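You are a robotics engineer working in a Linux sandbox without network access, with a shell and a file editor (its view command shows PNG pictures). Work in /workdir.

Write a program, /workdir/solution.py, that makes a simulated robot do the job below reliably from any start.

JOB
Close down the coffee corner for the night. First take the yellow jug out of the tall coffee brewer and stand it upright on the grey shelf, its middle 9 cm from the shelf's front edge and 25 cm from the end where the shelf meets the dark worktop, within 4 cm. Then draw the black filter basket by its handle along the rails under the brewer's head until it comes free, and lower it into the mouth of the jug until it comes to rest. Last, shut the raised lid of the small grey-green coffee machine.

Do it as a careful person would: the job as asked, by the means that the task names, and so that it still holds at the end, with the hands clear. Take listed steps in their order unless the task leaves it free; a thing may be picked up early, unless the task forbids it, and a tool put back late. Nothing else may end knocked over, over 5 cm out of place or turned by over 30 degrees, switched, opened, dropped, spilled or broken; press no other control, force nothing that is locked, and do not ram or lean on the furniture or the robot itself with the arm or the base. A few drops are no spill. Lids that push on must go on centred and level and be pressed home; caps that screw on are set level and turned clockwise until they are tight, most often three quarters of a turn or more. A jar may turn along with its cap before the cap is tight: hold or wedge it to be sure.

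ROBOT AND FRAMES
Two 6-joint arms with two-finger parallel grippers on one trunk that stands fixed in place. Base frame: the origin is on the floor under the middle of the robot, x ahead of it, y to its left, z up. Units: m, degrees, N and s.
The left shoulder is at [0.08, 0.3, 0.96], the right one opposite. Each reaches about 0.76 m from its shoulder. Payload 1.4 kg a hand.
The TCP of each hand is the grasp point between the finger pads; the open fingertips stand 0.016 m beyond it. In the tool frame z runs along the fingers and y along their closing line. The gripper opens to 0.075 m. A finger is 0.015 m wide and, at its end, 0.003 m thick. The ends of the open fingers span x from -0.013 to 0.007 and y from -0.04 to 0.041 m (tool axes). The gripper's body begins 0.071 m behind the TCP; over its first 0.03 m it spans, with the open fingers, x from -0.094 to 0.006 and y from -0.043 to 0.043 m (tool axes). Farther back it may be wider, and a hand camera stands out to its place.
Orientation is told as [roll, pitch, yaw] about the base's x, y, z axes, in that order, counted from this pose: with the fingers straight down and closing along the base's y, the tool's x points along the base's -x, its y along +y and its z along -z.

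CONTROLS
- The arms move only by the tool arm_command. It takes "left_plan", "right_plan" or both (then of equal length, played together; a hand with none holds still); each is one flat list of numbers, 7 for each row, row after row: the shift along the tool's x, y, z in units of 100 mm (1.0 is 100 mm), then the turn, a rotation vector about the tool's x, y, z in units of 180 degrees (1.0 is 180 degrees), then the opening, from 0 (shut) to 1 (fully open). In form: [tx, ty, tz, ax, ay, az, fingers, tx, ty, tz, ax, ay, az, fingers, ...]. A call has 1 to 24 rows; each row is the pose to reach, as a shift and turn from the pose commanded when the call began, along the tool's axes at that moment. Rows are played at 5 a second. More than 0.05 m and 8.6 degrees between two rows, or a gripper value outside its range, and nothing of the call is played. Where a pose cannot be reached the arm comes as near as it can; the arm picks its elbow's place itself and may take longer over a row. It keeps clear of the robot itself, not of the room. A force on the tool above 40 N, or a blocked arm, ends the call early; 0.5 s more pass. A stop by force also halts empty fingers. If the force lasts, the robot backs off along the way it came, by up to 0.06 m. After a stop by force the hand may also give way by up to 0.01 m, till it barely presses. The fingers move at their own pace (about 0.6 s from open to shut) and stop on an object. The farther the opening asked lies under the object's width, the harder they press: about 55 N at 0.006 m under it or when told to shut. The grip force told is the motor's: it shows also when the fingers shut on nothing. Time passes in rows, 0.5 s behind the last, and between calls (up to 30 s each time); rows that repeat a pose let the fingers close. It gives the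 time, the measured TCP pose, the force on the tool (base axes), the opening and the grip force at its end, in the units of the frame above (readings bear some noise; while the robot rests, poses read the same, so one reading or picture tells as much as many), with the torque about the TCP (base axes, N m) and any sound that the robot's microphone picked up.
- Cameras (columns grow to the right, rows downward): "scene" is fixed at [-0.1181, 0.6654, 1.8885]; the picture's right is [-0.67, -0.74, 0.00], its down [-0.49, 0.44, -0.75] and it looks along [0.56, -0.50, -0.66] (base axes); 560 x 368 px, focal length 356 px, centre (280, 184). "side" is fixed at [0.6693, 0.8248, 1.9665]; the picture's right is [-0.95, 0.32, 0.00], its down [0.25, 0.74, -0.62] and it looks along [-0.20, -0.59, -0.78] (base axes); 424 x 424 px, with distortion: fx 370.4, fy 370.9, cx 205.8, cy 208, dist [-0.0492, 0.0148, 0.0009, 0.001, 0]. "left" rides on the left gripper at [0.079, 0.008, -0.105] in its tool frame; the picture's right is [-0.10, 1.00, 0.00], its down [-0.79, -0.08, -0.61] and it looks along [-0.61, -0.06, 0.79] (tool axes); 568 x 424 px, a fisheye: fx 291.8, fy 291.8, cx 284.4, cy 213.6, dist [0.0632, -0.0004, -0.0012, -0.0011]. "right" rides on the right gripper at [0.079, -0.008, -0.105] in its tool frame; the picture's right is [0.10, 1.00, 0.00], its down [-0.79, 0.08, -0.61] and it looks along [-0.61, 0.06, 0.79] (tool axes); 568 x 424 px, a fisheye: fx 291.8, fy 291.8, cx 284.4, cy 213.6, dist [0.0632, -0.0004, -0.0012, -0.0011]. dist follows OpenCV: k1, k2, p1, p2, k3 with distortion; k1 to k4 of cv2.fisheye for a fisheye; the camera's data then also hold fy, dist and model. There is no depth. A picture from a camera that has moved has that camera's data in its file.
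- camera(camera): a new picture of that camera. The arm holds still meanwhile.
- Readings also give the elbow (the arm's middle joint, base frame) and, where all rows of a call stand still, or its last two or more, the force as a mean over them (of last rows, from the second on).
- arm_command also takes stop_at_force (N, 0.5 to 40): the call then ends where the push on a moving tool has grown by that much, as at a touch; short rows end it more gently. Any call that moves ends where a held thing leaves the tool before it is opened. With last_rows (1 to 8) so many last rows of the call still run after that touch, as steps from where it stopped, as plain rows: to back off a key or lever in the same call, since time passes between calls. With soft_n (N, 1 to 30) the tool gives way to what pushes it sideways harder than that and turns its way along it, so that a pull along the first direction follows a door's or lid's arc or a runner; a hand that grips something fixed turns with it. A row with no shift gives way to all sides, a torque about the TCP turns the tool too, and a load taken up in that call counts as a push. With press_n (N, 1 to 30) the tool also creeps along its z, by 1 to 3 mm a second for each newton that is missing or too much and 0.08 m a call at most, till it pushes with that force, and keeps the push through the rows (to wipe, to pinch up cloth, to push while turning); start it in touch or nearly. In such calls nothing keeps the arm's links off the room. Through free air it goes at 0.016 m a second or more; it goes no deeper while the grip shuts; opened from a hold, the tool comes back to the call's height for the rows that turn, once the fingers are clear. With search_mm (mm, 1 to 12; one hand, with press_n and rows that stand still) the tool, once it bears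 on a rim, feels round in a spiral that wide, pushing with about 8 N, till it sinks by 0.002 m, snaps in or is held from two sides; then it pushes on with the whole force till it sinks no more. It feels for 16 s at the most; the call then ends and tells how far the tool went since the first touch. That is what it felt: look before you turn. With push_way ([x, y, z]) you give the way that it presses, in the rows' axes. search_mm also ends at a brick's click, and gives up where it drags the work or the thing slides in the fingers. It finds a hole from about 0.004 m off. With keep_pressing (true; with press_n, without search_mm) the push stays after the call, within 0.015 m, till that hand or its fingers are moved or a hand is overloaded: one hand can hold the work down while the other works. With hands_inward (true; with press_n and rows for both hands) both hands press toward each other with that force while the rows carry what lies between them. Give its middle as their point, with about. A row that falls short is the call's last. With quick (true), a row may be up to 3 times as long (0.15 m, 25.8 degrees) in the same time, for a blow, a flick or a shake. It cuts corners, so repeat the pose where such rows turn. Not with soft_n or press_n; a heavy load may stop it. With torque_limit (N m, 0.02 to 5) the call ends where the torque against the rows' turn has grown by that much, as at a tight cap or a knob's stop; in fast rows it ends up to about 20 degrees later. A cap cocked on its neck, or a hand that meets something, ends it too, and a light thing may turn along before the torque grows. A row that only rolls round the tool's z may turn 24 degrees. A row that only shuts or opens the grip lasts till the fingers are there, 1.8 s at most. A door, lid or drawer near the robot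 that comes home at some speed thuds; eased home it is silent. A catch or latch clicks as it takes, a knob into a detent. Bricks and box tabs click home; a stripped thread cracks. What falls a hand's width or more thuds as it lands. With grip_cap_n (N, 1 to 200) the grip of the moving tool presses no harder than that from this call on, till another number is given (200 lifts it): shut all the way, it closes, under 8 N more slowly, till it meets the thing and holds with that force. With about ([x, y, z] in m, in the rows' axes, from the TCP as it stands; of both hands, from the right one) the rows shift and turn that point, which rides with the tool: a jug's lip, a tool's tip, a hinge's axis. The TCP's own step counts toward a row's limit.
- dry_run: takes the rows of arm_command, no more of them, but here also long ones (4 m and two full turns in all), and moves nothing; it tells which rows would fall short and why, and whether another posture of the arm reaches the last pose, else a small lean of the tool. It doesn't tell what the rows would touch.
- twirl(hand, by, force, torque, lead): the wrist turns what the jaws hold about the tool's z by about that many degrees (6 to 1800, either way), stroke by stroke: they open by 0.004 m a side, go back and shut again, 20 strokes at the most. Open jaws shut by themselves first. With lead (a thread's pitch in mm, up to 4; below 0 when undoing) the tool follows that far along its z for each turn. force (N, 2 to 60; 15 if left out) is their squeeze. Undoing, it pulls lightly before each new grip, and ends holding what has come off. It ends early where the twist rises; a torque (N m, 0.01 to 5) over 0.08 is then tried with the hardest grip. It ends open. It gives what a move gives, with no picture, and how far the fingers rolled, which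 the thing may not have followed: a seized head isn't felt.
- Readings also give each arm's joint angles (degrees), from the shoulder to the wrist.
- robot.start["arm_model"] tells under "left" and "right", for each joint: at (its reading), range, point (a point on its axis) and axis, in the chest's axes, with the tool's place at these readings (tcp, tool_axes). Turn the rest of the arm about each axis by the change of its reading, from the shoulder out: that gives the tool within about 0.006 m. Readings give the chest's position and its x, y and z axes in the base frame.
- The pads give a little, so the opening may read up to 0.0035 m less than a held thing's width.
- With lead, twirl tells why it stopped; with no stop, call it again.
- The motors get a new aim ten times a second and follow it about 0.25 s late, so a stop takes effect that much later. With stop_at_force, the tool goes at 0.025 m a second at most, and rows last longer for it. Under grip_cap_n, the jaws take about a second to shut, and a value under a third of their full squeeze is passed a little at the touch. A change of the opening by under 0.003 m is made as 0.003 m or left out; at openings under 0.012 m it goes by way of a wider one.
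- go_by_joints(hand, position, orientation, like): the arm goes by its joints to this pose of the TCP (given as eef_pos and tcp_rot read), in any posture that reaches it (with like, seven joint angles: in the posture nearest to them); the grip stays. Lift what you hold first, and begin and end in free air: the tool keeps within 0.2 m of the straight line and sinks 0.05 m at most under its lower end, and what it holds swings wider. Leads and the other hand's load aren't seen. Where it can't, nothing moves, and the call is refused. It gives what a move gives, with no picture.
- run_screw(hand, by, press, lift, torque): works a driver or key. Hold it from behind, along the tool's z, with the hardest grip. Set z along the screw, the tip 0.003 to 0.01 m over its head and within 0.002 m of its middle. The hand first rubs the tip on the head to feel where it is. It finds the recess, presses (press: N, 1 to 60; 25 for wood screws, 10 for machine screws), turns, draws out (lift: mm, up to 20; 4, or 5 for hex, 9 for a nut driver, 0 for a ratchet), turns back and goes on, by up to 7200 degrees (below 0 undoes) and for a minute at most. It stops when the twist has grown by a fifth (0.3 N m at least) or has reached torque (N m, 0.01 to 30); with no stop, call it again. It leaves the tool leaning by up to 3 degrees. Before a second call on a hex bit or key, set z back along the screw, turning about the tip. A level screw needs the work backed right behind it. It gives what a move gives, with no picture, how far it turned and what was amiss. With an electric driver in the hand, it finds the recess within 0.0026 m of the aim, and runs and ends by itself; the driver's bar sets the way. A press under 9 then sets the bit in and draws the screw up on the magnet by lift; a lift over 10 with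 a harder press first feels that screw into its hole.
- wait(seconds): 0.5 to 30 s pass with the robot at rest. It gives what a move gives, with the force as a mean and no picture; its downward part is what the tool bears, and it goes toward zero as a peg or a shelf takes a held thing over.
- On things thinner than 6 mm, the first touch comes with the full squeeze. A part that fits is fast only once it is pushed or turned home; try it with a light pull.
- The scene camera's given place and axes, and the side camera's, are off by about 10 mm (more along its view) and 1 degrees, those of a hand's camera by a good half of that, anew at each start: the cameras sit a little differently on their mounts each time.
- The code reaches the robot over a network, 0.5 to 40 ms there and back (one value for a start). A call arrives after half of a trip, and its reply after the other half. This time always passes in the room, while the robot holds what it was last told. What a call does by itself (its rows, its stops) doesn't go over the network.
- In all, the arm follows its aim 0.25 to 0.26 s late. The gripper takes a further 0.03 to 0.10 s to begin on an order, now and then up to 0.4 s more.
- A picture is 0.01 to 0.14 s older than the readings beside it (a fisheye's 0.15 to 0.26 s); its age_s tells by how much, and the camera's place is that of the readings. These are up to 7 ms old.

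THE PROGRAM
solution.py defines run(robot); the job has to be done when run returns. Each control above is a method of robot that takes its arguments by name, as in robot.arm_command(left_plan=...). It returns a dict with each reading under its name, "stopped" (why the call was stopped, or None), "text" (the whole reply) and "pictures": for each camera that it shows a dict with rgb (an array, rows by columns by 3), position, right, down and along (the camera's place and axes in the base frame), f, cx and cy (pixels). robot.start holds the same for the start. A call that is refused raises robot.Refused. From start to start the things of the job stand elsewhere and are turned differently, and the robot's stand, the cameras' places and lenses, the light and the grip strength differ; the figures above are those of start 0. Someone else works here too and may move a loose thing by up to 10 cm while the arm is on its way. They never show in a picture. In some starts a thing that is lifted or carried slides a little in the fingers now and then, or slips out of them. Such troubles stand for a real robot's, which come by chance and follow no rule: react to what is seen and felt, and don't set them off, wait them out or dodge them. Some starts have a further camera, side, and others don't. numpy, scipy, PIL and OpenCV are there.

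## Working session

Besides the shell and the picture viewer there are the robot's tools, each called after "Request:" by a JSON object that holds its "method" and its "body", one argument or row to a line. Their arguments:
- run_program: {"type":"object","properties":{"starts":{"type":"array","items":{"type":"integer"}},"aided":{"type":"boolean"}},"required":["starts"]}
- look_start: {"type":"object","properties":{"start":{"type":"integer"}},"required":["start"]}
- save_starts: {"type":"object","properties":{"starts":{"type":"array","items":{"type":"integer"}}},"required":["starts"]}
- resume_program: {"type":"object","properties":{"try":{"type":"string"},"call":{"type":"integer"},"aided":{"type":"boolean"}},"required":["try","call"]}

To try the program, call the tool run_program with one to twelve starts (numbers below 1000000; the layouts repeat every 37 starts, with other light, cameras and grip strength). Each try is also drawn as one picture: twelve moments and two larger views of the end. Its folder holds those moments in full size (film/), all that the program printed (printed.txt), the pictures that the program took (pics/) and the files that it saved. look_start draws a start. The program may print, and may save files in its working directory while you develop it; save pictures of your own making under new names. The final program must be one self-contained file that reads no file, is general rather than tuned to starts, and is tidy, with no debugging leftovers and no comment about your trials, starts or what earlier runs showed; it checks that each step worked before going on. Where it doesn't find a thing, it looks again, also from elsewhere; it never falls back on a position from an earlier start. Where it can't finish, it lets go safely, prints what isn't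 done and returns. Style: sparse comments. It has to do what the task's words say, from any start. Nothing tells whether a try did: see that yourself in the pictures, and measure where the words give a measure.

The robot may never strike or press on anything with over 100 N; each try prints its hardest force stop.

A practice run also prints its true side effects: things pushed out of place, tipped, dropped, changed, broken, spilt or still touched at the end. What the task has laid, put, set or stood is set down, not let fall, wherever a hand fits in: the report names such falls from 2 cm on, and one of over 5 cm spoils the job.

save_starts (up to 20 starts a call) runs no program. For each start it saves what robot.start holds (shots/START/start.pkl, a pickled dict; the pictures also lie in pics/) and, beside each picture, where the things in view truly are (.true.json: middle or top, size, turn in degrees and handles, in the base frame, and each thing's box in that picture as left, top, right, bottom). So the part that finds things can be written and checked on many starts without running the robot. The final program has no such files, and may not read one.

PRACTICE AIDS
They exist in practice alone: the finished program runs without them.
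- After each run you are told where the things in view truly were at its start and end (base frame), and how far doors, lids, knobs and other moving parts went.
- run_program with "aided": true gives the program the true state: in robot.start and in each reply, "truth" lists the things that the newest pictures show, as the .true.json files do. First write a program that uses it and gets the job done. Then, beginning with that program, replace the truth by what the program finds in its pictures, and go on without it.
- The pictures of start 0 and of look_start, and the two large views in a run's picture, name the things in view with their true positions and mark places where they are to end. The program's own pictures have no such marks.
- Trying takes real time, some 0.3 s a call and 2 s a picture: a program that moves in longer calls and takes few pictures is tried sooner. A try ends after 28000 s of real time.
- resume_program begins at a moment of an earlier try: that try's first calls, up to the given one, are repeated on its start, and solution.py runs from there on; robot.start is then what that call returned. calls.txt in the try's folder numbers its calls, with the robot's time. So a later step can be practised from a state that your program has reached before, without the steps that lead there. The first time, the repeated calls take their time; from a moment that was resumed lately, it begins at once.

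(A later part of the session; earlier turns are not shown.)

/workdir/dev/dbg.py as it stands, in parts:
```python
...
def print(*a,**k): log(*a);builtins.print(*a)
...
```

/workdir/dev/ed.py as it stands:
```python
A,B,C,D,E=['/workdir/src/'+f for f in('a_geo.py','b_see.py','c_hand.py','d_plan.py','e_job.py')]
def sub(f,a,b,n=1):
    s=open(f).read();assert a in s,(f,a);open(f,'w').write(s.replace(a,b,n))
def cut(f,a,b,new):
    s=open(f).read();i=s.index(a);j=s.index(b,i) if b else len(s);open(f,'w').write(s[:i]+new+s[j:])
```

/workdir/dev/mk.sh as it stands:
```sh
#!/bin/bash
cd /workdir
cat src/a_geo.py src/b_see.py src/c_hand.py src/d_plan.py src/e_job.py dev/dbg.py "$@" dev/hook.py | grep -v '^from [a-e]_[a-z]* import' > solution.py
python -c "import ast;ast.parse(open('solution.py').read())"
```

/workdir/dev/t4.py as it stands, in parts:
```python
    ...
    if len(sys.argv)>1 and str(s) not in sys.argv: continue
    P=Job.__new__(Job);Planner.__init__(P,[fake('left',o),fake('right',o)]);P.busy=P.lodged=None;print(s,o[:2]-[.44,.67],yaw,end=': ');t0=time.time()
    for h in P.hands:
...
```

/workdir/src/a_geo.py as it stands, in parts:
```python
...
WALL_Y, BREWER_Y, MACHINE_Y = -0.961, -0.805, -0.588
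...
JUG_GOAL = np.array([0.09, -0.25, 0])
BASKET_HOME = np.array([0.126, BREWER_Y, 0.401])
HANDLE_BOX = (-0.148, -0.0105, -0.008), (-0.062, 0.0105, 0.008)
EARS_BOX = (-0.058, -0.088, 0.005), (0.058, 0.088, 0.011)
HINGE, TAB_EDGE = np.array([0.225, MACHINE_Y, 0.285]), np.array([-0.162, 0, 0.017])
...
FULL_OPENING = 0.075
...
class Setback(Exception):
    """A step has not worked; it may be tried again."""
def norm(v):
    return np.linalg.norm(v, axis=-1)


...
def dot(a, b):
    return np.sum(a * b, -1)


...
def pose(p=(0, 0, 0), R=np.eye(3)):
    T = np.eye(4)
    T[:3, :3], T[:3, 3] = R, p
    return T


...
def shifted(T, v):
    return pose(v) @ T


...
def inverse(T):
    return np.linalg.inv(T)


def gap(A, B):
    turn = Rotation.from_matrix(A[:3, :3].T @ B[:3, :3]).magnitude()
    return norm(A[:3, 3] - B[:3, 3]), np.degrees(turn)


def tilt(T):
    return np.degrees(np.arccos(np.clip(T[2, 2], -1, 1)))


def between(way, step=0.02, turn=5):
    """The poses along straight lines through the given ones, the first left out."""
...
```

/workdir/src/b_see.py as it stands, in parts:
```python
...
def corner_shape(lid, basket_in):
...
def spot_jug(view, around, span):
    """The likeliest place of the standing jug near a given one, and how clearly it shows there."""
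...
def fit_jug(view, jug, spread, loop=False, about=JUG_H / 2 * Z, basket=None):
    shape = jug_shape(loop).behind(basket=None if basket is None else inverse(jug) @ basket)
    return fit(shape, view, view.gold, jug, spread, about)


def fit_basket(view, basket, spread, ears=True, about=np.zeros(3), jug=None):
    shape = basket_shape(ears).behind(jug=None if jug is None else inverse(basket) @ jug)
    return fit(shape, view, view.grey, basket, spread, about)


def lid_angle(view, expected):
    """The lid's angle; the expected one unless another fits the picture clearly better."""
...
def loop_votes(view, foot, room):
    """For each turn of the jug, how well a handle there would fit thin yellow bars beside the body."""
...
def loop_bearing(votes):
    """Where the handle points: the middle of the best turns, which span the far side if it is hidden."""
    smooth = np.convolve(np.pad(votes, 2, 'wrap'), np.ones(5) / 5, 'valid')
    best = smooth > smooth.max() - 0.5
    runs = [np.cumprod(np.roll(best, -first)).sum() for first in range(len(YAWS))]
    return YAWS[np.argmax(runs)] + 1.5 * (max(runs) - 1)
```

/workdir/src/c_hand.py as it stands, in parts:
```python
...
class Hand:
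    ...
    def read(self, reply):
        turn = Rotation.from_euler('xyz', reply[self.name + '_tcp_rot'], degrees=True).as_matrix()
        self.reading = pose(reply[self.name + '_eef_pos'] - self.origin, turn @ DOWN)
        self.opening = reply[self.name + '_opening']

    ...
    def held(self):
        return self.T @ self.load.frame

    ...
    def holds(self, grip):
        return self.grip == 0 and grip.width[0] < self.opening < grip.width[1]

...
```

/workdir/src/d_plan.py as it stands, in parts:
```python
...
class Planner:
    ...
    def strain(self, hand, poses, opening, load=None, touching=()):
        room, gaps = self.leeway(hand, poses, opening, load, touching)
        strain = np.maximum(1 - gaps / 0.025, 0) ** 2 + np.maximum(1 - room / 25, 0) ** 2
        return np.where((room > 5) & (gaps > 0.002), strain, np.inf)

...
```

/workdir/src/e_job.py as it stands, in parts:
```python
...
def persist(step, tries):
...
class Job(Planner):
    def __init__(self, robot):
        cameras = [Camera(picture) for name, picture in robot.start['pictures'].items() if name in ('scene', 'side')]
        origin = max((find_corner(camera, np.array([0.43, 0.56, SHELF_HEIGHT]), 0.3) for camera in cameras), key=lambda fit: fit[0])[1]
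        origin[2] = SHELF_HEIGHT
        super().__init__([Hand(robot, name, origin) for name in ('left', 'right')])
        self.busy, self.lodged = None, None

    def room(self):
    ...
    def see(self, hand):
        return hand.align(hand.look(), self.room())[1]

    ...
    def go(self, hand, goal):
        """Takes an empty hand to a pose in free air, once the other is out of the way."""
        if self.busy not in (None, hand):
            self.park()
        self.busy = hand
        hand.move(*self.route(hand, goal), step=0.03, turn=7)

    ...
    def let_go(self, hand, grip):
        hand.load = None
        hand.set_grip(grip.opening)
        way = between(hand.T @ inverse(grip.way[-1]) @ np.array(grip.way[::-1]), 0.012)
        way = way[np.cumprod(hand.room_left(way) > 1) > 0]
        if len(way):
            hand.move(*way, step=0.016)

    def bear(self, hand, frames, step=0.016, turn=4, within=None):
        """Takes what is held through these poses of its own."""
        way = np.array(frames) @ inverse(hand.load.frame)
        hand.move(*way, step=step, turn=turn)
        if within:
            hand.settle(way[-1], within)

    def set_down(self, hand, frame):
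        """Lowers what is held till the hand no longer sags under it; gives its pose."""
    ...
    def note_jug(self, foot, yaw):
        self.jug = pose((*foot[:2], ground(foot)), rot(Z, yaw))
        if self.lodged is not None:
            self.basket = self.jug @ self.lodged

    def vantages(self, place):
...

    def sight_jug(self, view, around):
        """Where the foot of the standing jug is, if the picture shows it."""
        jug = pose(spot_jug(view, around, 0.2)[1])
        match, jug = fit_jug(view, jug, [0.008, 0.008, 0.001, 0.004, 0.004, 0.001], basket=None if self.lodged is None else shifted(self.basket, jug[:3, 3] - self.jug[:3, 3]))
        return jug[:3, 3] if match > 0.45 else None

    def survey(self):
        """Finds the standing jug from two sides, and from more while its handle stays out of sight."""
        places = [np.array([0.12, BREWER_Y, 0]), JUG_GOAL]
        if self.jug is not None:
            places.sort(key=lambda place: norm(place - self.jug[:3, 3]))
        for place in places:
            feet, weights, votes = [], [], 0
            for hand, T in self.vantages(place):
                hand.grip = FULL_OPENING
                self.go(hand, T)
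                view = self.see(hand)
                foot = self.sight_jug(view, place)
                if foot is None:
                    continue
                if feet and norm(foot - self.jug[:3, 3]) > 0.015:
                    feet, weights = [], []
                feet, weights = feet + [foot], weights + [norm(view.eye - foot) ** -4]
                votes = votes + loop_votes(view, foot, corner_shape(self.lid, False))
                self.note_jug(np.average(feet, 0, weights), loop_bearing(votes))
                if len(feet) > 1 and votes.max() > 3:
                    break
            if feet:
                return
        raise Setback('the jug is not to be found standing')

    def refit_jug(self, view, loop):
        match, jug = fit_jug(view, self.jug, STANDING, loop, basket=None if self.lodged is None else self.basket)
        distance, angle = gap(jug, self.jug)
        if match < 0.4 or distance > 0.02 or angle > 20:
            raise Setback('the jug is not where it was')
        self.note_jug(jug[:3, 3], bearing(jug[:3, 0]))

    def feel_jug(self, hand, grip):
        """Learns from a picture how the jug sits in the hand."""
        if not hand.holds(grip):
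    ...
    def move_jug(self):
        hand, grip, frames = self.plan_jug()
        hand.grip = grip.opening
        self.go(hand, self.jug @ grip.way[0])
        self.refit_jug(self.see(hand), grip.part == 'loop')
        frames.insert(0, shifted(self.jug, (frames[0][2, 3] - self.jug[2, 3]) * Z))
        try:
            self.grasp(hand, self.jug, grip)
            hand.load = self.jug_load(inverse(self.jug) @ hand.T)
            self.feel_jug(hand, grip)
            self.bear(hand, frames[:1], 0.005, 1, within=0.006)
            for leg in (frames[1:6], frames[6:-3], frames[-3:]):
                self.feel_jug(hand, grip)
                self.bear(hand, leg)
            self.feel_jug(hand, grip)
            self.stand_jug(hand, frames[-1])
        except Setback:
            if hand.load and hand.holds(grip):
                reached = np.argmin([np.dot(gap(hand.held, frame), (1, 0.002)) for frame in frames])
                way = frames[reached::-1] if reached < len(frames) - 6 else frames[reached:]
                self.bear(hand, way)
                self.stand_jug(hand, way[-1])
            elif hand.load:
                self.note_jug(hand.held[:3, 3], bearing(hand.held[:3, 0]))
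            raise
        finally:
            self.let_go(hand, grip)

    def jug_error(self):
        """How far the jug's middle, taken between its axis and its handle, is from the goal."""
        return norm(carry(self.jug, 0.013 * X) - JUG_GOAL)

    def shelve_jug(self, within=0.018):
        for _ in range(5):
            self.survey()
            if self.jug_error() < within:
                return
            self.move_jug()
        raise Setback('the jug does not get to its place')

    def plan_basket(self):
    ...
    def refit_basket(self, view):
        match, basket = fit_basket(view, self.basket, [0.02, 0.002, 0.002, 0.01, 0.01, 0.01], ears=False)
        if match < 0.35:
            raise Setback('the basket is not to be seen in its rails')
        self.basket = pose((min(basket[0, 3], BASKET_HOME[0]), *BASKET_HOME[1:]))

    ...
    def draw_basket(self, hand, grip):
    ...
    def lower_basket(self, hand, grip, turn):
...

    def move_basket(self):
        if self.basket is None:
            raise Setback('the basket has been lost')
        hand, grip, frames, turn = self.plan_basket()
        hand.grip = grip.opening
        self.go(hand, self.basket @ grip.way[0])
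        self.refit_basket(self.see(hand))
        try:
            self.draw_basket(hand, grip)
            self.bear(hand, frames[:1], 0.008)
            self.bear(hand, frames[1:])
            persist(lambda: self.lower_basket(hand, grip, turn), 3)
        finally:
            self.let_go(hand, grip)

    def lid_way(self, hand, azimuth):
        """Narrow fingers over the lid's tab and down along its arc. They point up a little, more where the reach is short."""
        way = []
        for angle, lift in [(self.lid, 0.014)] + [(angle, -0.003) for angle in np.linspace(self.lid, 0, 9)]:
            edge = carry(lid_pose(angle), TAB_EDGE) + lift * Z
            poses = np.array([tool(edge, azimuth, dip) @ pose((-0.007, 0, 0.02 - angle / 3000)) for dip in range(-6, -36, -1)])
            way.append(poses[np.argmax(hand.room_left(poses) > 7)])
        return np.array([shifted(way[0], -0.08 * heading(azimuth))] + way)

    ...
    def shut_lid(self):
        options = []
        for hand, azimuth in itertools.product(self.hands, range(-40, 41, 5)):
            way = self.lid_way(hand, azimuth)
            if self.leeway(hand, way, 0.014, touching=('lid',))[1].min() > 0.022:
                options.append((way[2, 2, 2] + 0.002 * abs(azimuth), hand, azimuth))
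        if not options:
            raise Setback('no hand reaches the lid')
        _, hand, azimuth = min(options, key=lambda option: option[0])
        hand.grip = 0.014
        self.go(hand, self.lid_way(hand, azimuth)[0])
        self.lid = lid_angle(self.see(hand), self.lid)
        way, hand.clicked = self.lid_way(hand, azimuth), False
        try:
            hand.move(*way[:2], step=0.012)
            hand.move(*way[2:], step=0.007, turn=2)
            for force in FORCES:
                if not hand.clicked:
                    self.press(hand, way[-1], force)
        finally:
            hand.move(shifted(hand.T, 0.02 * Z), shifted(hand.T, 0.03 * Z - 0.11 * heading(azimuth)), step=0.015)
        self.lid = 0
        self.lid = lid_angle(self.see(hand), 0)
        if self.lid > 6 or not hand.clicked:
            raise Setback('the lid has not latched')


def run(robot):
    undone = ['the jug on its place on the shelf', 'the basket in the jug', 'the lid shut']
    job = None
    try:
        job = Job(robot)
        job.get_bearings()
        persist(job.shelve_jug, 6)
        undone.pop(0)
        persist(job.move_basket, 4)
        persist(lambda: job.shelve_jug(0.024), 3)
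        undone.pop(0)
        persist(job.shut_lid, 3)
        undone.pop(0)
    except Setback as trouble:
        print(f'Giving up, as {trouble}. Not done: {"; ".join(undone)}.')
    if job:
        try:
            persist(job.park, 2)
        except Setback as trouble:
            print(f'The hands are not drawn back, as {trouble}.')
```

```bash
cd /workdir/dev && python - <<'E'
from ed import *
sub(A,"EARS_BOX = (-0.058, -0.088, 0.005), (0.058, 0.088, 0.011)","EARS_BOX = (-0.058, -0.0865, 0.007), (0.058, 0.0865, 0.013)")
sub(E,"        self.busy, self.lodged = None, None\n","        self.busy, self.lodged, self.seated, self.latched = None, None, False, False\n")
cut(E,"    def sight_jug(","    def refit_jug(",'''    def sight_jug(self, view, around):
        """Where the foot of the standing jug is, if the picture shows it."""
        jug = pose(spot_jug(view, around, 0.2)[1])
        basket = None if self.lodged is None else shifted(self.basket, (jug - self.jug)[:3, 3])
        match, jug = fit_jug(view, jug, [0.008, 0.008, 0.001, 0.004, 0.004, 0.001], basket=basket)
        return jug[:3, 3] if match > 0.45 else None

    def sight_basket(self, view):
        """Whether the picture shows the basket resting in the jug's mouth."""
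        match, basket = fit_basket(view, self.basket, [0.004, 0.004, 0.004, 0.05, 0.05, 0.08], jug=self.jug)
        return match > 0.38 and gap(basket, self.basket)[0] < 0.018 and tilt(basket) < 15

    def survey(self):
        """Finds the standing jug from two sides, and from more while its handle or the basket in it stays out of sight."""
        places = [np.array([0.12, BREWER_Y, 0]), JUG_GOAL]
        if self.jug is not None:
            places.sort(key=lambda place: norm(place - self.jug[:3, 3]))
        self.seated = False
        for place in places:
            feet, weights, votes = [], [], 0
            for hand, T in self.vantages(place):
                hand.grip = FULL_OPENING
                self.go(hand, T)
                view = self.see(hand)
                foot = self.sight_jug(view, place)
                if foot is None:
                    continue
                if feet and norm(foot - self.jug[:3, 3]) > 0.015:
                    feet, weights = [], []
                feet, weights = feet + [foot], weights + [norm(view.eye - foot) ** -4]
                votes = votes + loop_votes(view, foot, corner_shape(self.lid, False))
                self.note_jug(np.average(feet, 0, weights), loop_bearing(votes))
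                self.seated = self.seated or (self.lodged is not None and self.sight_basket(view))
                if len(feet) > 1 and votes.max() > 3 and (self.seated or self.lodged is None):
                    break
            if feet:
                return
        raise Setback('the jug is not to be found standing')

''')
cut(E,"    def move_basket(","    def lid_way(",'''    def carry_basket(self, hand, grip, frames):
        if not hand.holds(grip):
            raise Setback('the basket has slipped out')
        self.bear(hand, frames[nearest(frames, hand.held):])

    def rest_basket(self, hand, frames):
        """Gets the basket out of the hand without harm: back along its rails, or onto a free spot of the shelf."""
        if self.basket is not None:
            self.bear(hand, [pose(BASKET_HOME - 0.01 * X)], 0.006)
            self.basket = pose(BASKET_HOME - 0.01 * X)
            return
        spots = [(0.05, y, 0.08) for y in (-0.42, -0.09, -0.25)]
        for spot in sorted(spots, key=lambda spot: norm(spot - self.jug[:3, 3]) < 0.17):
            turn = frames[nearest(frames, pose(spot))][:3, :3]
            way = [hand.held, shifted(hand.held, (0.32 - hand.held[2, 3]) * Z), pose((-0.03, spot[1], 0.32), turn), pose(spot, turn)]
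            if np.isfinite(self.strain(hand, between(way[1:]) @ inverse(hand.load.frame), 0.02, hand.load)).all():
                self.bear(hand, way)
                self.set_down(hand, shifted(way[-1], -0.01 * Z))
                return

    def move_basket(self):
        if self.basket is None:
            raise Setback('the basket is out of its rails and not in the jug')
        hand, grip, frames, turn = self.plan_basket()
        hand.grip = grip.opening
        self.go(hand, self.basket @ grip.way[0])
        self.refit_basket(self.see(hand))
        try:
            self.draw_basket(hand, grip)
            self.bear(hand, frames[:1], 0.008)
            persist(lambda: self.carry_basket(hand, grip, frames), 2)
            persist(lambda: self.lower_basket(hand, grip, turn), 3)
        except Setback:
            if hand.load and hand.holds(grip):
                self.rest_basket(hand, frames)
            raise
        finally:
            self.let_go(hand, grip)

    def check_jug_and_basket(self):
        self.shelve_jug(0.024)
        if not self.seated:
            raise Setback('the basket is not to be seen in the jug')

''')
sub(E,"                reached = np.argmin([np.dot(gap(hand.held, frame), (1, 0.002)) for frame in frames])\n","                reached = nearest(frames, hand.held)\n")
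sub(A,"def tilt(T):",'''def nearest(poses, T):
    return np.argmin([np.dot(gap(T, other), (1, 0.002)) for other in poses])


def tilt(T):''')
cut(E,"        self.lid = 0\n        self.lid = lid_angle",None,'''        self.lid = 0
        self.lid = lid_angle(self.see(hand), 0)
        self.latched = self.lid <= 6 and (hand.clicked or self.latched)
        if not self.latched:
            raise Setback('the lid has not latched')

    def undone(self):
        steps = {'standing the jug on its place': self.jug is not None and self.jug_error() < 0.027,
                 'lowering the basket into the jug': self.seated, 'shutting the lid': self.latched}
        return [step for step, done in steps.items() if not done]


def run(robot):
    job = Job(robot)
    try:
        persist(job.get_bearings, 2)
        persist(job.shelve_jug, 6)
        persist(job.move_basket, 4)
        persist(job.check_jug_and_basket, 3)
        persist(job.shut_lid, 3)
    except Setback as trouble:
        print(f'Giving up, as {trouble}. Not done: {"; ".join(job.undone())}.')
    try:
        persist(job.park, 2)
    except Setback as trouble:
        print(f'The hands are not drawn back, as {trouble}.')
''')
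sub(E,"        self.latched = self.lid <= 6 and (hand.clicked or self.latched)\n","        self.latched = self.lid <= 6 and hand.clicked\n")
s=open('t4.py').read().replace("P.busy=P.lodged=None","P.busy=P.lodged=None;P.seated=P.latched=False");open('t4.py','w').write(s)
E
cd /workdir && dev/mk.sh && grep -n "clicked" src/*.py
```

```text
src/c_hand.py:13:        self.aim, self.grip, self.load, self.clicked = self.reading, self.opening, None, False
src/c_hand.py:61:            self.clicked |= 'click' in reply['text']
src/e_job.py:384:        way, hand.clicked = self.lid_way(hand, azimuth), False
src/e_job.py:389:                if not hand.clicked:
src/e_job.py:395:        self.latched = self.lid <= 6 and hand.clicked
```

Request:
{"method": "run_program", "body": {
  "starts": [37,45,58,64,71,55],
  "aided": true
}}

```text
start 37: the program ran to its end; ended at 181 s after 85 calls; force stops 0; side effects: none; picture: runs/017_start37/film.png
truly, at the start (base frame, m): yellow coffee jug middle [0.59, -0.145, 1.023], turned 88.0 degrees; coffee shelf top [0.55, 0.3, 0.9], turned -90.0 degrees; mesh filter basket middle [0.524, -0.135, 1.273], turned -90.0 degrees; coffee pad machine lid middle [0.637, 0.082, 1.251], turned to 60.0 degrees (shut 0.0, open 95.0); filter coffee brewer cord middle [0.525, -0.253, 0.922]; filter coffee brewer plug middle [0.51, -0.275, 1.0], turned -180.0 degrees; steel airpot middle [0.684, 0.266, 1.052], turned -152.0 degrees; coffee pad machine middle [0.647, 0.082, 1.035], turned -90.0 degrees; kitchen roll middle [0.765, 0.4, 1.027], turned -90.0 degrees; pad machine water tank middle [0.742, 0.082, 1.038], turned -90.0 degrees
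truly, at the end (base frame, m): yellow coffee jug middle [0.534, 0.425, 0.995], turned 97.0 degrees; coffee shelf top [0.55, 0.3, 0.9], turned -90.0 degrees; mesh filter basket middle [0.494, 0.377, 1.069], turned -63.0 degrees; coffee pad machine lid middle [0.594, 0.082, 1.193], turned to -0.0 degrees (shut 0.0, open 95.0); filter coffee brewer plug middle [0.51, -0.275, 1.0], turned -180.0 degrees; filter coffee brewer cord middle [0.525, -0.253, 0.922]; filter coffee brewer brew button middle [0.464, -0.197, 1.392], slid to -0.0 (shut 0.0, open 0.004)
truly, parts that move: coffee pad machine lid turns from 0 (shut) to 95 (open) degrees: 60 at the start, -0 to 60 on the way, -0 at the end; steel airpot lid turns from 0 (shut) to 105 (open) degrees: -0 at the start, -0 to -0 on the way, -0 at the end; coffee pad machine brew button slides from 0 (shut) to 4 (open) mm: -0 at the start, -0 to -0 on the way, -0 at the end; filter coffee brewer brew button slides from 0 (shut) to 4 (open) mm: -0 at the start, -0 to -0 on the way, -0 at the end; filter coffee brewer tank lid turns from 0 (shut) to 100 (open) degrees: -0 at the start, -0 to -0 on the way, -0 at the end; steel airpot pump button slides from 0 (shut) to 32 (open) mm: -0 at the start, -0 to -0 on the way, -0 at the end
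SURVEY [ 0.148 -0.84 ] 88 truth [ 0.149 -0.841  0.028] yaw 88.0 tilt 0
PLAN left loop az,dip [-11.5   0. ] roll 0.0 G [ 0.108 -0.006  0.125] -> yaw 98
SURVEY [ 0.094 -0.268] 96 truth [ 0.092 -0.266  0.   ] yaw 96.0 tilt 0
PLAN left handle az,dip [-60.   0.] roll 1.0 G [-0.123  0.     0.   ] -> yaw 30
SURVEY [ 0.097 -0.272] 98 truth [ 0.097 -0.271  0.   ] yaw 97.0 tilt 0
F 28 True [2. 0. 1.] [-15.  -6.]

start 45: the program ran to its end; ended at 218 s after 110 calls; force stops 0; side effects: none; picture: runs/017_start45/film.png
truly, at the start (base frame, m): yellow coffee jug middle [0.561, -0.13, 1.023], turned -77.0 degrees; coffee shelf top [0.55, 0.3, 0.9], turned -90.0 degrees; mesh filter basket middle [0.524, -0.135, 1.273], turned -90.0 degrees; coffee pad machine lid middle [0.637, 0.082, 1.251], turned to 60.0 degrees (shut 0.0, open 95.0); filter coffee brewer cord middle [0.525, -0.253, 0.922]; filter coffee brewer plug middle [0.51, -0.275, 1.0], turned -180.0 degrees; coffee pad machine brew button middle [0.516, 0.082, 1.1], slid to -0.0 (shut 0.0, open 0.004); steel airpot middle [0.684, 0.266, 1.052], turned -152.0 degrees; coffee pad machine middle [0.647, 0.082, 1.035], turned -90.0 degrees; kitchen roll middle [0.765, 0.4, 1.027], turned -90.0 degrees; pad machine water tank middle [0.742, 0.082, 1.038], turned -90.0 degrees
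truly, at the end (base frame, m): yellow coffee jug middle [0.519, 0.412, 0.995], turned -115.0 degrees; coffee shelf top [0.55, 0.3, 0.9], turned -90.0 degrees; mesh filter basket middle [0.481, 0.435, 1.069], turned -88.0 degrees; coffee pad machine lid middle [0.594, 0.082, 1.193], turned to -0.0 degrees (shut 0.0, open 95.0); filter coffee brewer plug middle [0.51, -0.275, 1.0], turned -180.0 degrees; filter coffee brewer cord middle [0.525, -0.253, 0.922]; filter coffee brewer brew button middle [0.464, -0.197, 1.392], slid to -0.0 (shut 0.0, open 0.004)
truly, parts that move: coffee pad machine lid turns from 0 (shut) to 95 (open) degrees: 60 at the start, -0 to 60 on the way, -0 at the end; coffee pad machine brew button slides from 0 (shut) to 4 (open) mm: -0 at the start, -0 to -0 on the way, -0 at the end; steel airpot lid turns from 0 (shut) to 105 (open) degrees: -0 at the start, -0 to -0 on the way, -0 at the end; steel airpot pump button slides from 0 (shut) to 32 (open) mm: -0 at the start, -0 to -0 on the way, -0 at the end; filter coffee brewer brew button slides from 0 (shut) to 4 (open) mm: -0 at the start, -0 to -0 on the way, -0 at the end; filter coffee brewer tank lid turns from 0 (shut) to 100 (open) degrees: -0 at the start, -0 to -0 on the way, -0 at the end
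SURVEY [ 0.113 -0.774] -76 truth [ 0.115 -0.775  0.028] yaw -77.0 tilt 0
PLAN right loop az,dip [ 5.5 10. ] roll 0.0 G [ 0.108 -0.006  0.126] -> yaw -116
SURVEY [ 0.064 -0.801] -115 truth [ 0.065 -0.802  0.028] yaw -116.0 tilt 0
PLAN left loop az,dip [-15.5   0. ] roll 0.0 G [0.108 0.006 0.125] -> yaw -125
SURVEY [ 0.09  -0.235] -114 truth [ 0.09  -0.235  0.   ] yaw -115.0 tilt 0
PLAN left handle az,dip [  0. -20.] roll 0.0 G [-0.119  0.    -0.002] -> yaw 0
SURVEY [ 0.089 -0.235] -115 truth [ 0.09  -0.234  0.   ] yaw -115.0 tilt 0
F 28 True [ 3. -1.  2.] [-20.  -6.]

start 58: the program ran to its end; ended at 169 s after 85 calls; force stops 0; side effects: none; picture: runs/017_start58/film.png
truly, at the start (base frame, m): yellow coffee jug middle [0.525, -0.259, 1.023], turned -96.0 degrees; coffee shelf top [0.5, 0.15, 0.9], turned -90.0 degrees; mesh filter basket middle [0.474, -0.285, 1.273], turned -90.0 degrees; coffee pad machine lid middle [0.587, -0.068, 1.251], turned to 60.0 degrees (shut 0.0, open 95.0); filter coffee brewer cord middle [0.475, -0.403, 0.922]; filter coffee brewer plug middle [0.46, -0.425, 1.0], turned -180.0 degrees; coffee pad machine brew button middle [0.466, -0.068, 1.1], slid to -0.0 (shut 0.0, open 0.004); coffee pad machine middle [0.597, -0.068, 1.035], turned -90.0 degrees; steel airpot middle [0.634, 0.116, 1.052], turned -152.0 degrees; kitchen roll middle [0.715, 0.25, 1.027], turned -90.0 degrees
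truly, at the end (base frame, m): yellow coffee jug middle [0.483, 0.252, 0.995], turned -92.0 degrees; coffee shelf top [0.5, 0.15, 0.9], turned -90.0 degrees; mesh filter basket middle [0.447, 0.253, 1.059], turned -56.0 degrees; coffee pad machine lid middle [0.544, -0.068, 1.193], turned to -0.0 degrees (shut 0.0, open 95.0); filter coffee brewer plug middle [0.46, -0.425, 1.0], turned -180.0 degrees; filter coffee brewer brew button middle [0.414, -0.347, 1.392], slid to -0.0 (shut 0.0, open 0.004); filter coffee brewer cord middle [0.475, -0.403, 0.922]; coffee pad machine brew button middle [0.466, -0.068, 1.1], slid to -0.0 (shut 0.0, open 0.004); filter coffee brewer tank lid middle [0.544, -0.285, 1.453], turned to -0.0 degrees (shut 0.0, open 100.0)
truly, parts that move: coffee pad machine lid turns from 0 (shut) to 95 (open) degrees: 60 at the start, -0 to 60 on the way, -0 at the end; coffee pad machine brew button slides from 0 (shut) to 4 (open) mm: -0 at the start, -0 to -0 on the way, -0 at the end; steel airpot lid turns from 0 (shut) to 105 (open) degrees: -0 at the start, -0 to -0 on the way, -0 at the end; steel airpot pump button slides from 0 (shut) to 32 (open) mm: -0 at the start, -0 to -0 on the way, -0 at the end; filter coffee brewer brew button slides from 0 (shut) to 4 (open) mm: -0 at the start, -0 to -0 on the way, -0 at the end; filter coffee brewer tank lid turns from 0 (shut) to 100 (open) degrees: -0 at the start, -0 to -0 on the way, -0 at the end
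SURVEY [ 0.136 -0.752] -94 truth [ 0.138 -0.753  0.028] yaw -96.0 tilt 0
PLAN right loop az,dip [15.5 10. ] roll 0.0 G [0.107 0.006 0.124] -> yaw -94
SURVEY [ 0.095 -0.242] -93 truth [ 0.095 -0.242  0.   ] yaw -92.0 tilt 0
PLAN right handle az,dip [0. 0.] roll -1.0 G [-0.123  0.     0.   ] -> yaw 30
SURVEY [ 0.093 -0.243] -93 truth [ 0.094 -0.242  0.   ] yaw -92.0 tilt 0
F 20 True [1. 0. 2.] [ 0. -6.]

start 64: the program ran to its end; ended at 262 s after 144 calls; force stops 0; side effects: none; picture: runs/017_start64/film.png
truly, at the start (base frame, m): yellow coffee jug middle [0.557, -0.206, 1.023], turned 1.0 degrees; coffee shelf top [0.55, 0.2, 0.9], turned -90.0 degrees; mesh filter basket middle [0.524, -0.235, 1.273], turned -90.0 degrees; coffee pad machine lid middle [0.637, -0.018, 1.251], turned to 60.0 degrees (shut 0.0, open 95.0); filter coffee brewer cord middle [0.525, -0.353, 0.922]; filter coffee brewer plug middle [0.51, -0.375, 1.0], turned -180.0 degrees; steel airpot middle [0.684, 0.166, 1.052], turned -152.0 degrees; kitchen roll middle [0.765, 0.3, 1.027], turned -90.0 degrees; coffee pad machine brew button middle [0.516, -0.018, 1.1], slid to -0.0 (shut 0.0, open 0.004); coffee pad machine middle [0.647, -0.018, 1.035], turned -90.0 degrees
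truly, at the end (base frame, m): yellow coffee jug middle [0.515, 0.328, 0.995], turned 128.0 degrees; coffee shelf top [0.55, 0.2, 0.9], turned -90.0 degrees; mesh filter basket middle [0.5, 0.27, 1.069], turned -40.0 degrees; coffee pad machine lid middle [0.594, -0.018, 1.193], turned to -0.0 degrees (shut 0.0, open 95.0); filter coffee brewer plug middle [0.51, -0.375, 1.0], turned -180.0 degrees; filter coffee brewer brew button middle [0.464, -0.297, 1.392], slid to -0.0 (shut 0.0, open 0.004); filter coffee brewer cord middle [0.525, -0.353, 0.922]
truly, parts that move: coffee pad machine lid turns from 0 (shut) to 95 (open) degrees: 60 at the start, -0 to 60 on the way, -0 at the end; coffee pad machine brew button slides from 0 (shut) to 4 (open) mm: -0 at the start, -0 to -0 on the way, -0 at the end; steel airpot lid turns from 0 (shut) to 105 (open) degrees: -0 at the start, -0 to -0 on the way, -0 at the end; filter coffee brewer brew button slides from 0 (shut) to 4 (open) mm: -0 at the start, -0 to -0 on the way, -0 at the end; filter coffee brewer tank lid turns from 0 (shut) to 100 (open) degrees: -0 at the start, -0 to -0 on the way, -0 at the end; steel airpot pump button slides from 0 (shut) to 32 (open) mm: -0 at the start, -0 to -0 on the way, -0 at the end
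SURVEY [ 0.089 -0.775] 0 truth [ 0.091 -0.776  0.028] yaw 1.0 tilt 0
PLAN right rim az,dip [-40.  20.] roll 0.0 G [-0.033 -0.052  0.184] -> yaw 57
SURVEY [ 0.069 -0.788] 57 truth [ 0.071 -0.788  0.028] yaw 57.0 tilt 0
PLAN right rim az,dip [-43.  20.] roll 0.0 G [-0.062  0.003  0.184] -> yaw 124
SURVEY [ 0.073 -0.792] 117 truth [ 0.075 -0.792  0.028] yaw 116.0 tilt 0
PLAN left loop az,dip [-33.   0.] roll 0.0 G [ 0.104 -0.003  0.125] -> yaw 127
SURVEY [ 0.091 -0.264] 129 truth [ 0.091 -0.262  0.   ] yaw 128.0 tilt 0
PLAN right handle az,dip [0. 5.] roll 0.0 G [-0.119  0.    -0.002] -> yaw 50
SURVEY [ 0.091 -0.264] 128 truth [ 0.091 -0.262  0.   ] yaw 128.0 tilt 0
F 12 True [ 2. -1.  4.] [15. -6.]

start 71: the program ran to its end; ended at 317 s after 168 calls; force stops 0; side effects: none; picture: runs/017_start71/film.png
truly, at the start (base frame, m): yellow coffee jug middle [0.575, -0.214, 1.023], turned -28.0 degrees; coffee shelf top [0.55, 0.2, 0.9], turned -90.0 degrees; mesh filter basket middle [0.524, -0.235, 1.273], turned -90.0 degrees; coffee pad machine lid middle [0.637, -0.018, 1.251], turned to 60.0 degrees (shut 0.0, open 95.0); filter coffee brewer cord middle [0.525, -0.353, 0.922]; filter coffee brewer plug middle [0.51, -0.375, 1.0], turned -180.0 degrees; steel airpot middle [0.684, 0.166, 1.052], turned -152.0 degrees; kitchen roll middle [0.765, 0.3, 1.027], turned -90.0 degrees; coffee pad machine brew button middle [0.516, -0.018, 1.1], slid to -0.0 (shut 0.0, open 0.004); coffee pad machine middle [0.647, -0.018, 1.035], turned -90.0 degrees
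truly, at the end (base frame, m): yellow coffee jug middle [0.523, 0.317, 0.995], turned 135.0 degrees; coffee shelf top [0.55, 0.2, 0.9], turned -90.0 degrees; mesh filter basket middle [0.51, 0.267, 1.059], turned -45.0 degrees; coffee pad machine lid middle [0.594, -0.018, 1.193], turned to -0.0 degrees (shut 0.0, open 95.0); filter coffee brewer plug middle [0.51, -0.375, 1.0], turned -180.0 degrees; filter coffee brewer brew button middle [0.464, -0.297, 1.392], slid to -0.0 (shut 0.0, open 0.004); filter coffee brewer cord middle [0.525, -0.353, 0.922]
truly, parts that move: coffee pad machine lid turns from 0 (shut) to 95 (open) degrees: 60 at the start, -0 to 60 on the way, -0 at the end; coffee pad machine brew button slides from 0 (shut) to 4 (open) mm: -0 at the start, -0 to -0 on the way, -0 at the end; steel airpot lid turns from 0 (shut) to 105 (open) degrees: -0 at the start, -0 to -0 on the way, -0 at the end; filter coffee brewer brew button slides from 0 (shut) to 4 (open) mm: -0 at the start, -0 to -0 on the way, -0 at the end; filter coffee brewer tank lid turns from 0 (shut) to 100 (open) degrees: -0 at the start, -0 to -0 on the way, -0 at the end; steel airpot pump button slides from 0 (shut) to 32 (open) mm: -0 at the start, -0 to -0 on the way, -0 at the end
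SURVEY [ 0.111 -0.771] -12 truth [ 0.112 -0.772  0.028] yaw -28.0 tilt 0
PLAN right rim az,dip [-42.  20.] roll 0.0 G [-0.024 -0.057  0.184] -> yaw 45
SURVEY [ 0.055 -0.8  ] 29 truth [ 0.057 -0.802  0.028] yaw 32.0 tilt 0
PLAN right rim az,dip [-21.5  20. ] roll 0.0 G [0.052 0.033 0.184] -> yaw 108
SURVEY [ 0.062 -0.806] 114 truth [ 0.063 -0.807  0.028] yaw 114.0 tilt 0
PLAN left loop az,dip [-36.   0.] roll 0.0 G [ 0.104 -0.003  0.125] -> yaw 131
  STOP 86 stopped in row 3 (left hand): the arm was blocked; the commanded pose is now the measured one
Trying again, as the left arm was stopped (stopped in row 3 (left hand): the arm was blocked; the commanded pose is now the measured one).
SURVEY [ 0.051 -0.807] 112 truth [ 0.052 -0.807  0.028] yaw 112.0 tilt 0
PLAN left loop az,dip [-37.5   0. ] roll 0.0 G [ 0.104 -0.003  0.125] -> yaw 132
SURVEY [ 0.103 -0.271] 135 truth [ 0.102 -0.271  0.   ] yaw 134.0 tilt 0
PLAN right handle az,dip [0. 0.] roll 0.0 G [-0.119  0.    -0.002] -> yaw 50
SURVEY [ 0.103 -0.273] 136 truth [ 0.101 -0.271  0.   ] yaw 135.0 tilt 0
F 20 True [-0. -1.  3.] [15. -6.]

start 55: the program ran to its end; ended at 226 s after 113 calls; force stops 0; side effects: none; picture: runs/017_start55/film.png
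truly, at the start (base frame, m): yellow coffee jug middle [0.599, -0.176, 1.023], turned 59.0 degrees; coffee shelf top [0.55, 0.25, 0.9], turned -90.0 degrees; mesh filter basket middle [0.524, -0.185, 1.273], turned -90.0 degrees; coffee pad machine lid middle [0.637, 0.032, 1.251], turned to 60.0 degrees (shut 0.0, open 95.0); filter coffee brewer plug middle [0.51, -0.325, 1.0], turned -180.0 degrees; steel airpot middle [0.684, 0.216, 1.052], turned -152.0 degrees; coffee pad machine middle [0.647, 0.032, 1.035], turned -90.0 degrees; kitchen roll middle [0.765, 0.35, 1.027], turned -90.0 degrees
truly, at the end (base frame, m): yellow coffee jug middle [0.526, 0.384, 0.995], turned 72.0 degrees; mesh filter basket middle [0.492, 0.322, 1.059], turned -36.0 degrees; coffee pad machine lid middle [0.595, 0.031, 1.193], turned to -0.0 degrees (shut 0.0, open 95.0); filter coffee brewer plug middle [0.51, -0.325, 1.0], turned -180.0 degrees; filter coffee brewer brew button middle [0.464, -0.247, 1.392], slid to -0.0 (shut 0.0, open 0.004); filter coffee brewer cord middle [0.525, -0.303, 0.922]
truly, parts that move: coffee pad machine lid turns from 0 (shut) to 95 (open) degrees: 60 at the start, -0 to 60 on the way, -0 at the end; steel airpot lid turns from 0 (shut) to 105 (open) degrees: -0 at the start, -0 to -0 on the way, -0 at the end; coffee pad machine brew button slides from 0 (shut) to 4 (open) mm: -0 at the start, -0 to -0 on the way, -0 at the end; filter coffee brewer brew button slides from 0 (shut) to 4 (open) mm: -0 at the start, -0 to -0 on the way, -0 at the end; filter coffee brewer tank lid turns from 0 (shut) to 100 (open) degrees: -0 at the start, -0 to -0 on the way, -0 at the end; steel airpot pump button slides from 0 (shut) to 32 (open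) mm: -0 at the start, -0 to -0 on the way, -0 at the end; coffee drawers top drawer slides from 0 (shut) to 390 (open) mm: 0 at the start, 0 to 0 on the way, 0 at the end
SURVEY [ 0.144 -0.817] 58 truth [ 0.146 -0.818  0.028] yaw 59.0 tilt 0
PLAN right rim az,dip [-1.5 15. ] roll 0.0 G [-0.049 -0.038  0.187] -> yaw 75
SURVEY [ 0.064 -0.801] 72 truth [ 0.066 -0.802  0.028] yaw 72.0 tilt 0
PLAN left loop az,dip [-8.  0.] roll 0.0 G [ 0.11  -0.006  0.125] -> yaw 72
SURVEY [ 0.08 -0.26] 66 truth [ 0.08  -0.259  0.   ] yaw 70.0 tilt 0
PLAN left handle az,dip [-60.   0.] roll 1.0 G [-0.123  0.     0.   ] -> yaw 57
SURVEY [ 0.078 -0.262] 69 truth [ 0.078 -0.261  0.   ] yaw 72.0 tilt 0
  STOP 109 stopped in row 13 (left hand): the arm was blocked (hand on something outside); the commanded pose is now the measured one
F 34 True [ 5. -1.  2.] [-20.  -6.]
```

```bash
cd /workdir/runs/017_start71 && awk '/^7[4-9] |^8[0-9] |^9[0-3] |STOP|PLAN|^--/' log.txt | sed -n '22,60p' | cut -c1-210; sed -n '85,87p' calls.txt | cut -c1-600; ls | tr '\n' ' '
```

```text
76 err [-0.2  4.  -0.1] 0.7 left p [-0.042 -0.659  0.153] az,dip [-35.5   0.5] lag [-0.2  4.  -0.1] F [-2.3, 2.7, -0.3] open 0.0499 0.0
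77 align left 0.71 shift [ -0.9   8.4 -16.5] turn [4.6 0.1 2. ]
77   fit jug 0.5 [ 0.062 -0.806  0.028] yaw 112.9 tilt 0.1 toward -106 | was [ 0.062 -0.806  0.028] | truth [ 0.063 -0.807  0.028] yaw 114.0 tilt 0
-- grasp t 134.4
78 err [-0.  -2.5 -3.1] 0.7 left p [-0.039 -0.664  0.15 ] az,dip [-37.1   0.7] lag [-0.  -2.5 -3.1] F [1.6, -2.9, -1.4] open 0.0499 0.1
79 trim left p [-0.04  -0.661  0.153] az,dip [-36.9   0.1] lag [-0.3 -2.6 -3.1] F [1.3, -3.2, 1.7] open 0.0499 0.0
80 err [-1.6  1.9  4.5] 0.7 left p [ 0.023 -0.707  0.158] az,dip [-37.1  -0.7] lag [-1.6  1.9  4.5] F [-0.5, 1.3, 0.7] open 0.0499 0.1
81 trim left p [ 0.023 -0.709  0.152] az,dip [-37.2   0.1] lag [-2.6  1.7  3.7] F [-2.6, 2.5, -0.3] open 0.0499 0.2
82 grip 0.000 left p [ 0.024 -0.71   0.152] az,dip [-37.1   0.1] lag [-2.1  1.4  3.3] F [-1.8, 2.7, 0.1] open 0.015 56.1
83   fit jug 0.52 [ 0.07  -0.806  0.027] yaw 114.8 tilt 1.1 toward -173 | was [ 0.062 -0.806  0.028] | truth [ 0.063 -0.808  0.028] yaw 114.0 tilt 0
84 err [  0.5   1.4 -11.7] 1.9 left p [ 0.022 -0.707  0.161] az,dip [-38.5   2.7] lag [  1.4   1.3 -43.6] F [0.2, -0.2, -5.9] open 0.015 55.9
85 trim left p [ 0.021 -0.709  0.162] az,dip [-39.   3.] lag [  1.    1.  -53.9] F [-1.0, 0.0, -5.8] open 0.015 56.3
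  STOP 86 stopped in row 3 (left hand): the arm was blocked; the commanded pose is now the measured one
87 err [ -0.4  -0.2 -10.7] 2.2 left p [ 0.021 -0.709  0.162] az,dip [-39.1   3.2] lag [  0.5  -0.3 -42.6] F [1.6, -2.5, -3.3] open 0.0147 56.5
-- set_down t 150.4
88 err [-1.9  0.8  5.1] 1.4 left p [ 0.019 -0.708  0.158] az,dip [-39.1   2.3] lag [ -1.5   1.4 -26.6] F [-0.2, -0.3, -0.2] open 0.0147 56.3
89 err [-1.5  0.5  1.3] 0.6 left p [ 0.02  -0.708  0.155] az,dip [-39.2   1.5] lag [-1.5  0.5  1.3] F [-1.3, 0.6, 0.4] open 0.0147 56.2
-- let_go t 154.3
90 grip 0.050 left p [ 0.02  -0.708  0.155] az,dip [-39.1   1.4] lag [-1.5  0.4  1.4] F [-2.0, 2.6, 0.7] open 0.0499 0.1
91 err [ 1.7 -0.7 -1.4] 0.2 left p [-0.041 -0.658  0.155] az,dip [-39.    1.6] lag [ 1.7 -0.7 -1.4] F [1.9, -2.0, 0.7] open 0.0499 0.0
-- park t 158.1
92 err [-1.1  0.8 -3.9] 0.3 left p [-0.142 -0.152  0.246] az,dip [27.9 49.9] lag [-1.1  0.8 -3.9] F [-0.4, -2.2, -3.5] open 0.0499 0.1
93 err [-3.2 -2.  -4.2] 1.3 right p [-0.071 -0.875  0.264] az,dip [20.  42.9] lag [-3.2 -2.  -4.2] F [-1.7, 0.8, -3.6] open 0.0749 0.1
-- move_jug t 168.0
PLAN left loop az,dip [-37.5   0. ] roll 0.0 G [ 0.104 -0.003  0.125] -> yaw 132
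-- park t 168.0
-- grasp t 177.1
-- set_down t 204.1
-- let_go t 207.4
-- move_basket t 215.4
PLAN right handle az,dip [0. 0.] roll 0.0 G [-0.119  0.    -0.002] -> yaw 50
-- park t 215.4
-- draw_basket t 222.4
-- grasp t 222.4
-- lower_basket t 250.9
-- watch_jug t 252.0
-- set_down t 261.7
-- let_go t 266.6
-- park t 270.0
85 147.3 s arm_command
86 148.9 s arm_command
87 150.4 s arm_command
calls.txt film film.png log.txt pics printed.txt solution.py state008.pkl state017.pkl state040.pkl state047.pkl state070.pkl state074.pkl state091.pkl state096.pkl state118.pkl state122.pkl state152.pkl state157.pkl v003_al_left.jpg v003_al_left.pkl v007_al_right.jpg v007_al_right.pkl v010_al_right.jpg v010_al_right.pkl v010_jug.jpg v010_jug.pkl v012_al_right.jpg v012_al_right.pkl v012_jug.jpg v012_jug.pkl v015_al_left.jpg v015_al_left.pkl v015_jug.jpg v015_jug.pkl v017_al_left.jpg v017_al_left.pkl v017_jug.jpg v017_jug.pkl v020_al_right.jpg v020_al_right.pkl v020_jug.jpg v020_jug.pkl v028_jug.jpg v028_jug.pkl v030_jug.jpg v030_jug.pkl v032_jug.jpg v032_jug.pkl v034_jug.jpg v034_jug.pkl v036_jug.jpg v036_jug.pkl v042_al_right.jpg v042_al_right.pkl v042_jug.jpg v042_jug.pkl v044_al_right.jpg v044_al_right.pkl v044_jug.jpg v044_jug.pkl v047_al_left.jpg v047_al_left.pkl v047_jug.jpg v047_jug.pkl v050_al_right.jpg v050_al_right.pkl v050_jug.jpg v050_jug.pkl v057_jug.jpg v057_jug.pkl v060_jug.jpg v060_jug.pkl v062_jug.jpg v062_jug.pkl v064_jug.jpg v064_jug.pkl v066_jug.jpg v066_jug.pkl v072_al_right.jpg v072_al_right.pkl v072_jug.jpg v072_jug.pkl v074_al_right.jpg v074_al_right.pkl v074_jug.jpg v074_jug.pkl v077_al_left.jpg v077_al_left.pkl v077_jug.jpg v077_jug.pkl v083_jug.jpg v083_jug.pkl v094_al_right.jpg v094_al_right.pkl v094_jug.jpg v094_jug.pkl v096_al_right.jpg v096_al_right.pkl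 v096_jug.jpg v096_jug.pkl v099_al_left.jpg v099_al_left.pkl v099_jug.jpg v099_jug.pkl v105_jug.jpg v105_jug.pkl v108_jug.jpg v108_jug.pkl v110_jug.jpg v110_jug.pkl v113_jug.jpg v113_jug.pkl v115_jug.jpg v115_jug.pkl v120_al_left.jpg v120_al_left.pkl v120_jug.jpg v120_jug.pkl v122_al_left.jpg v122_al_left.pkl v122_jug.jpg v122_jug.pkl v125_al_right.jpg v125_al_right.pkl v125_basket.jpg v125_basket.pkl v133_basket.jpg v133_basket.pkl v141_al_left.jpg v141_al_left.pkl v141_jug.jpg v141_jug.pkl v143_al_right.jpg v143_al_right.pkl v143_basket.jpg v143_basket.pkl v147_basket.jpg v147_basket.pkl v147_jug.jpg v147_jug.pkl v155_al_left.jpg v155_al_left.pkl v155_basket.jpg v155_basket.pkl v155_jug.jpg v155_jug.pkl v157_al_left.jpg v157_al_left.pkl v157_jug.jpg v157_jug.pkl v160_al_right.jpg v160_al_right.pkl v167_al_right.jpg v167_al_right.pkl 
```

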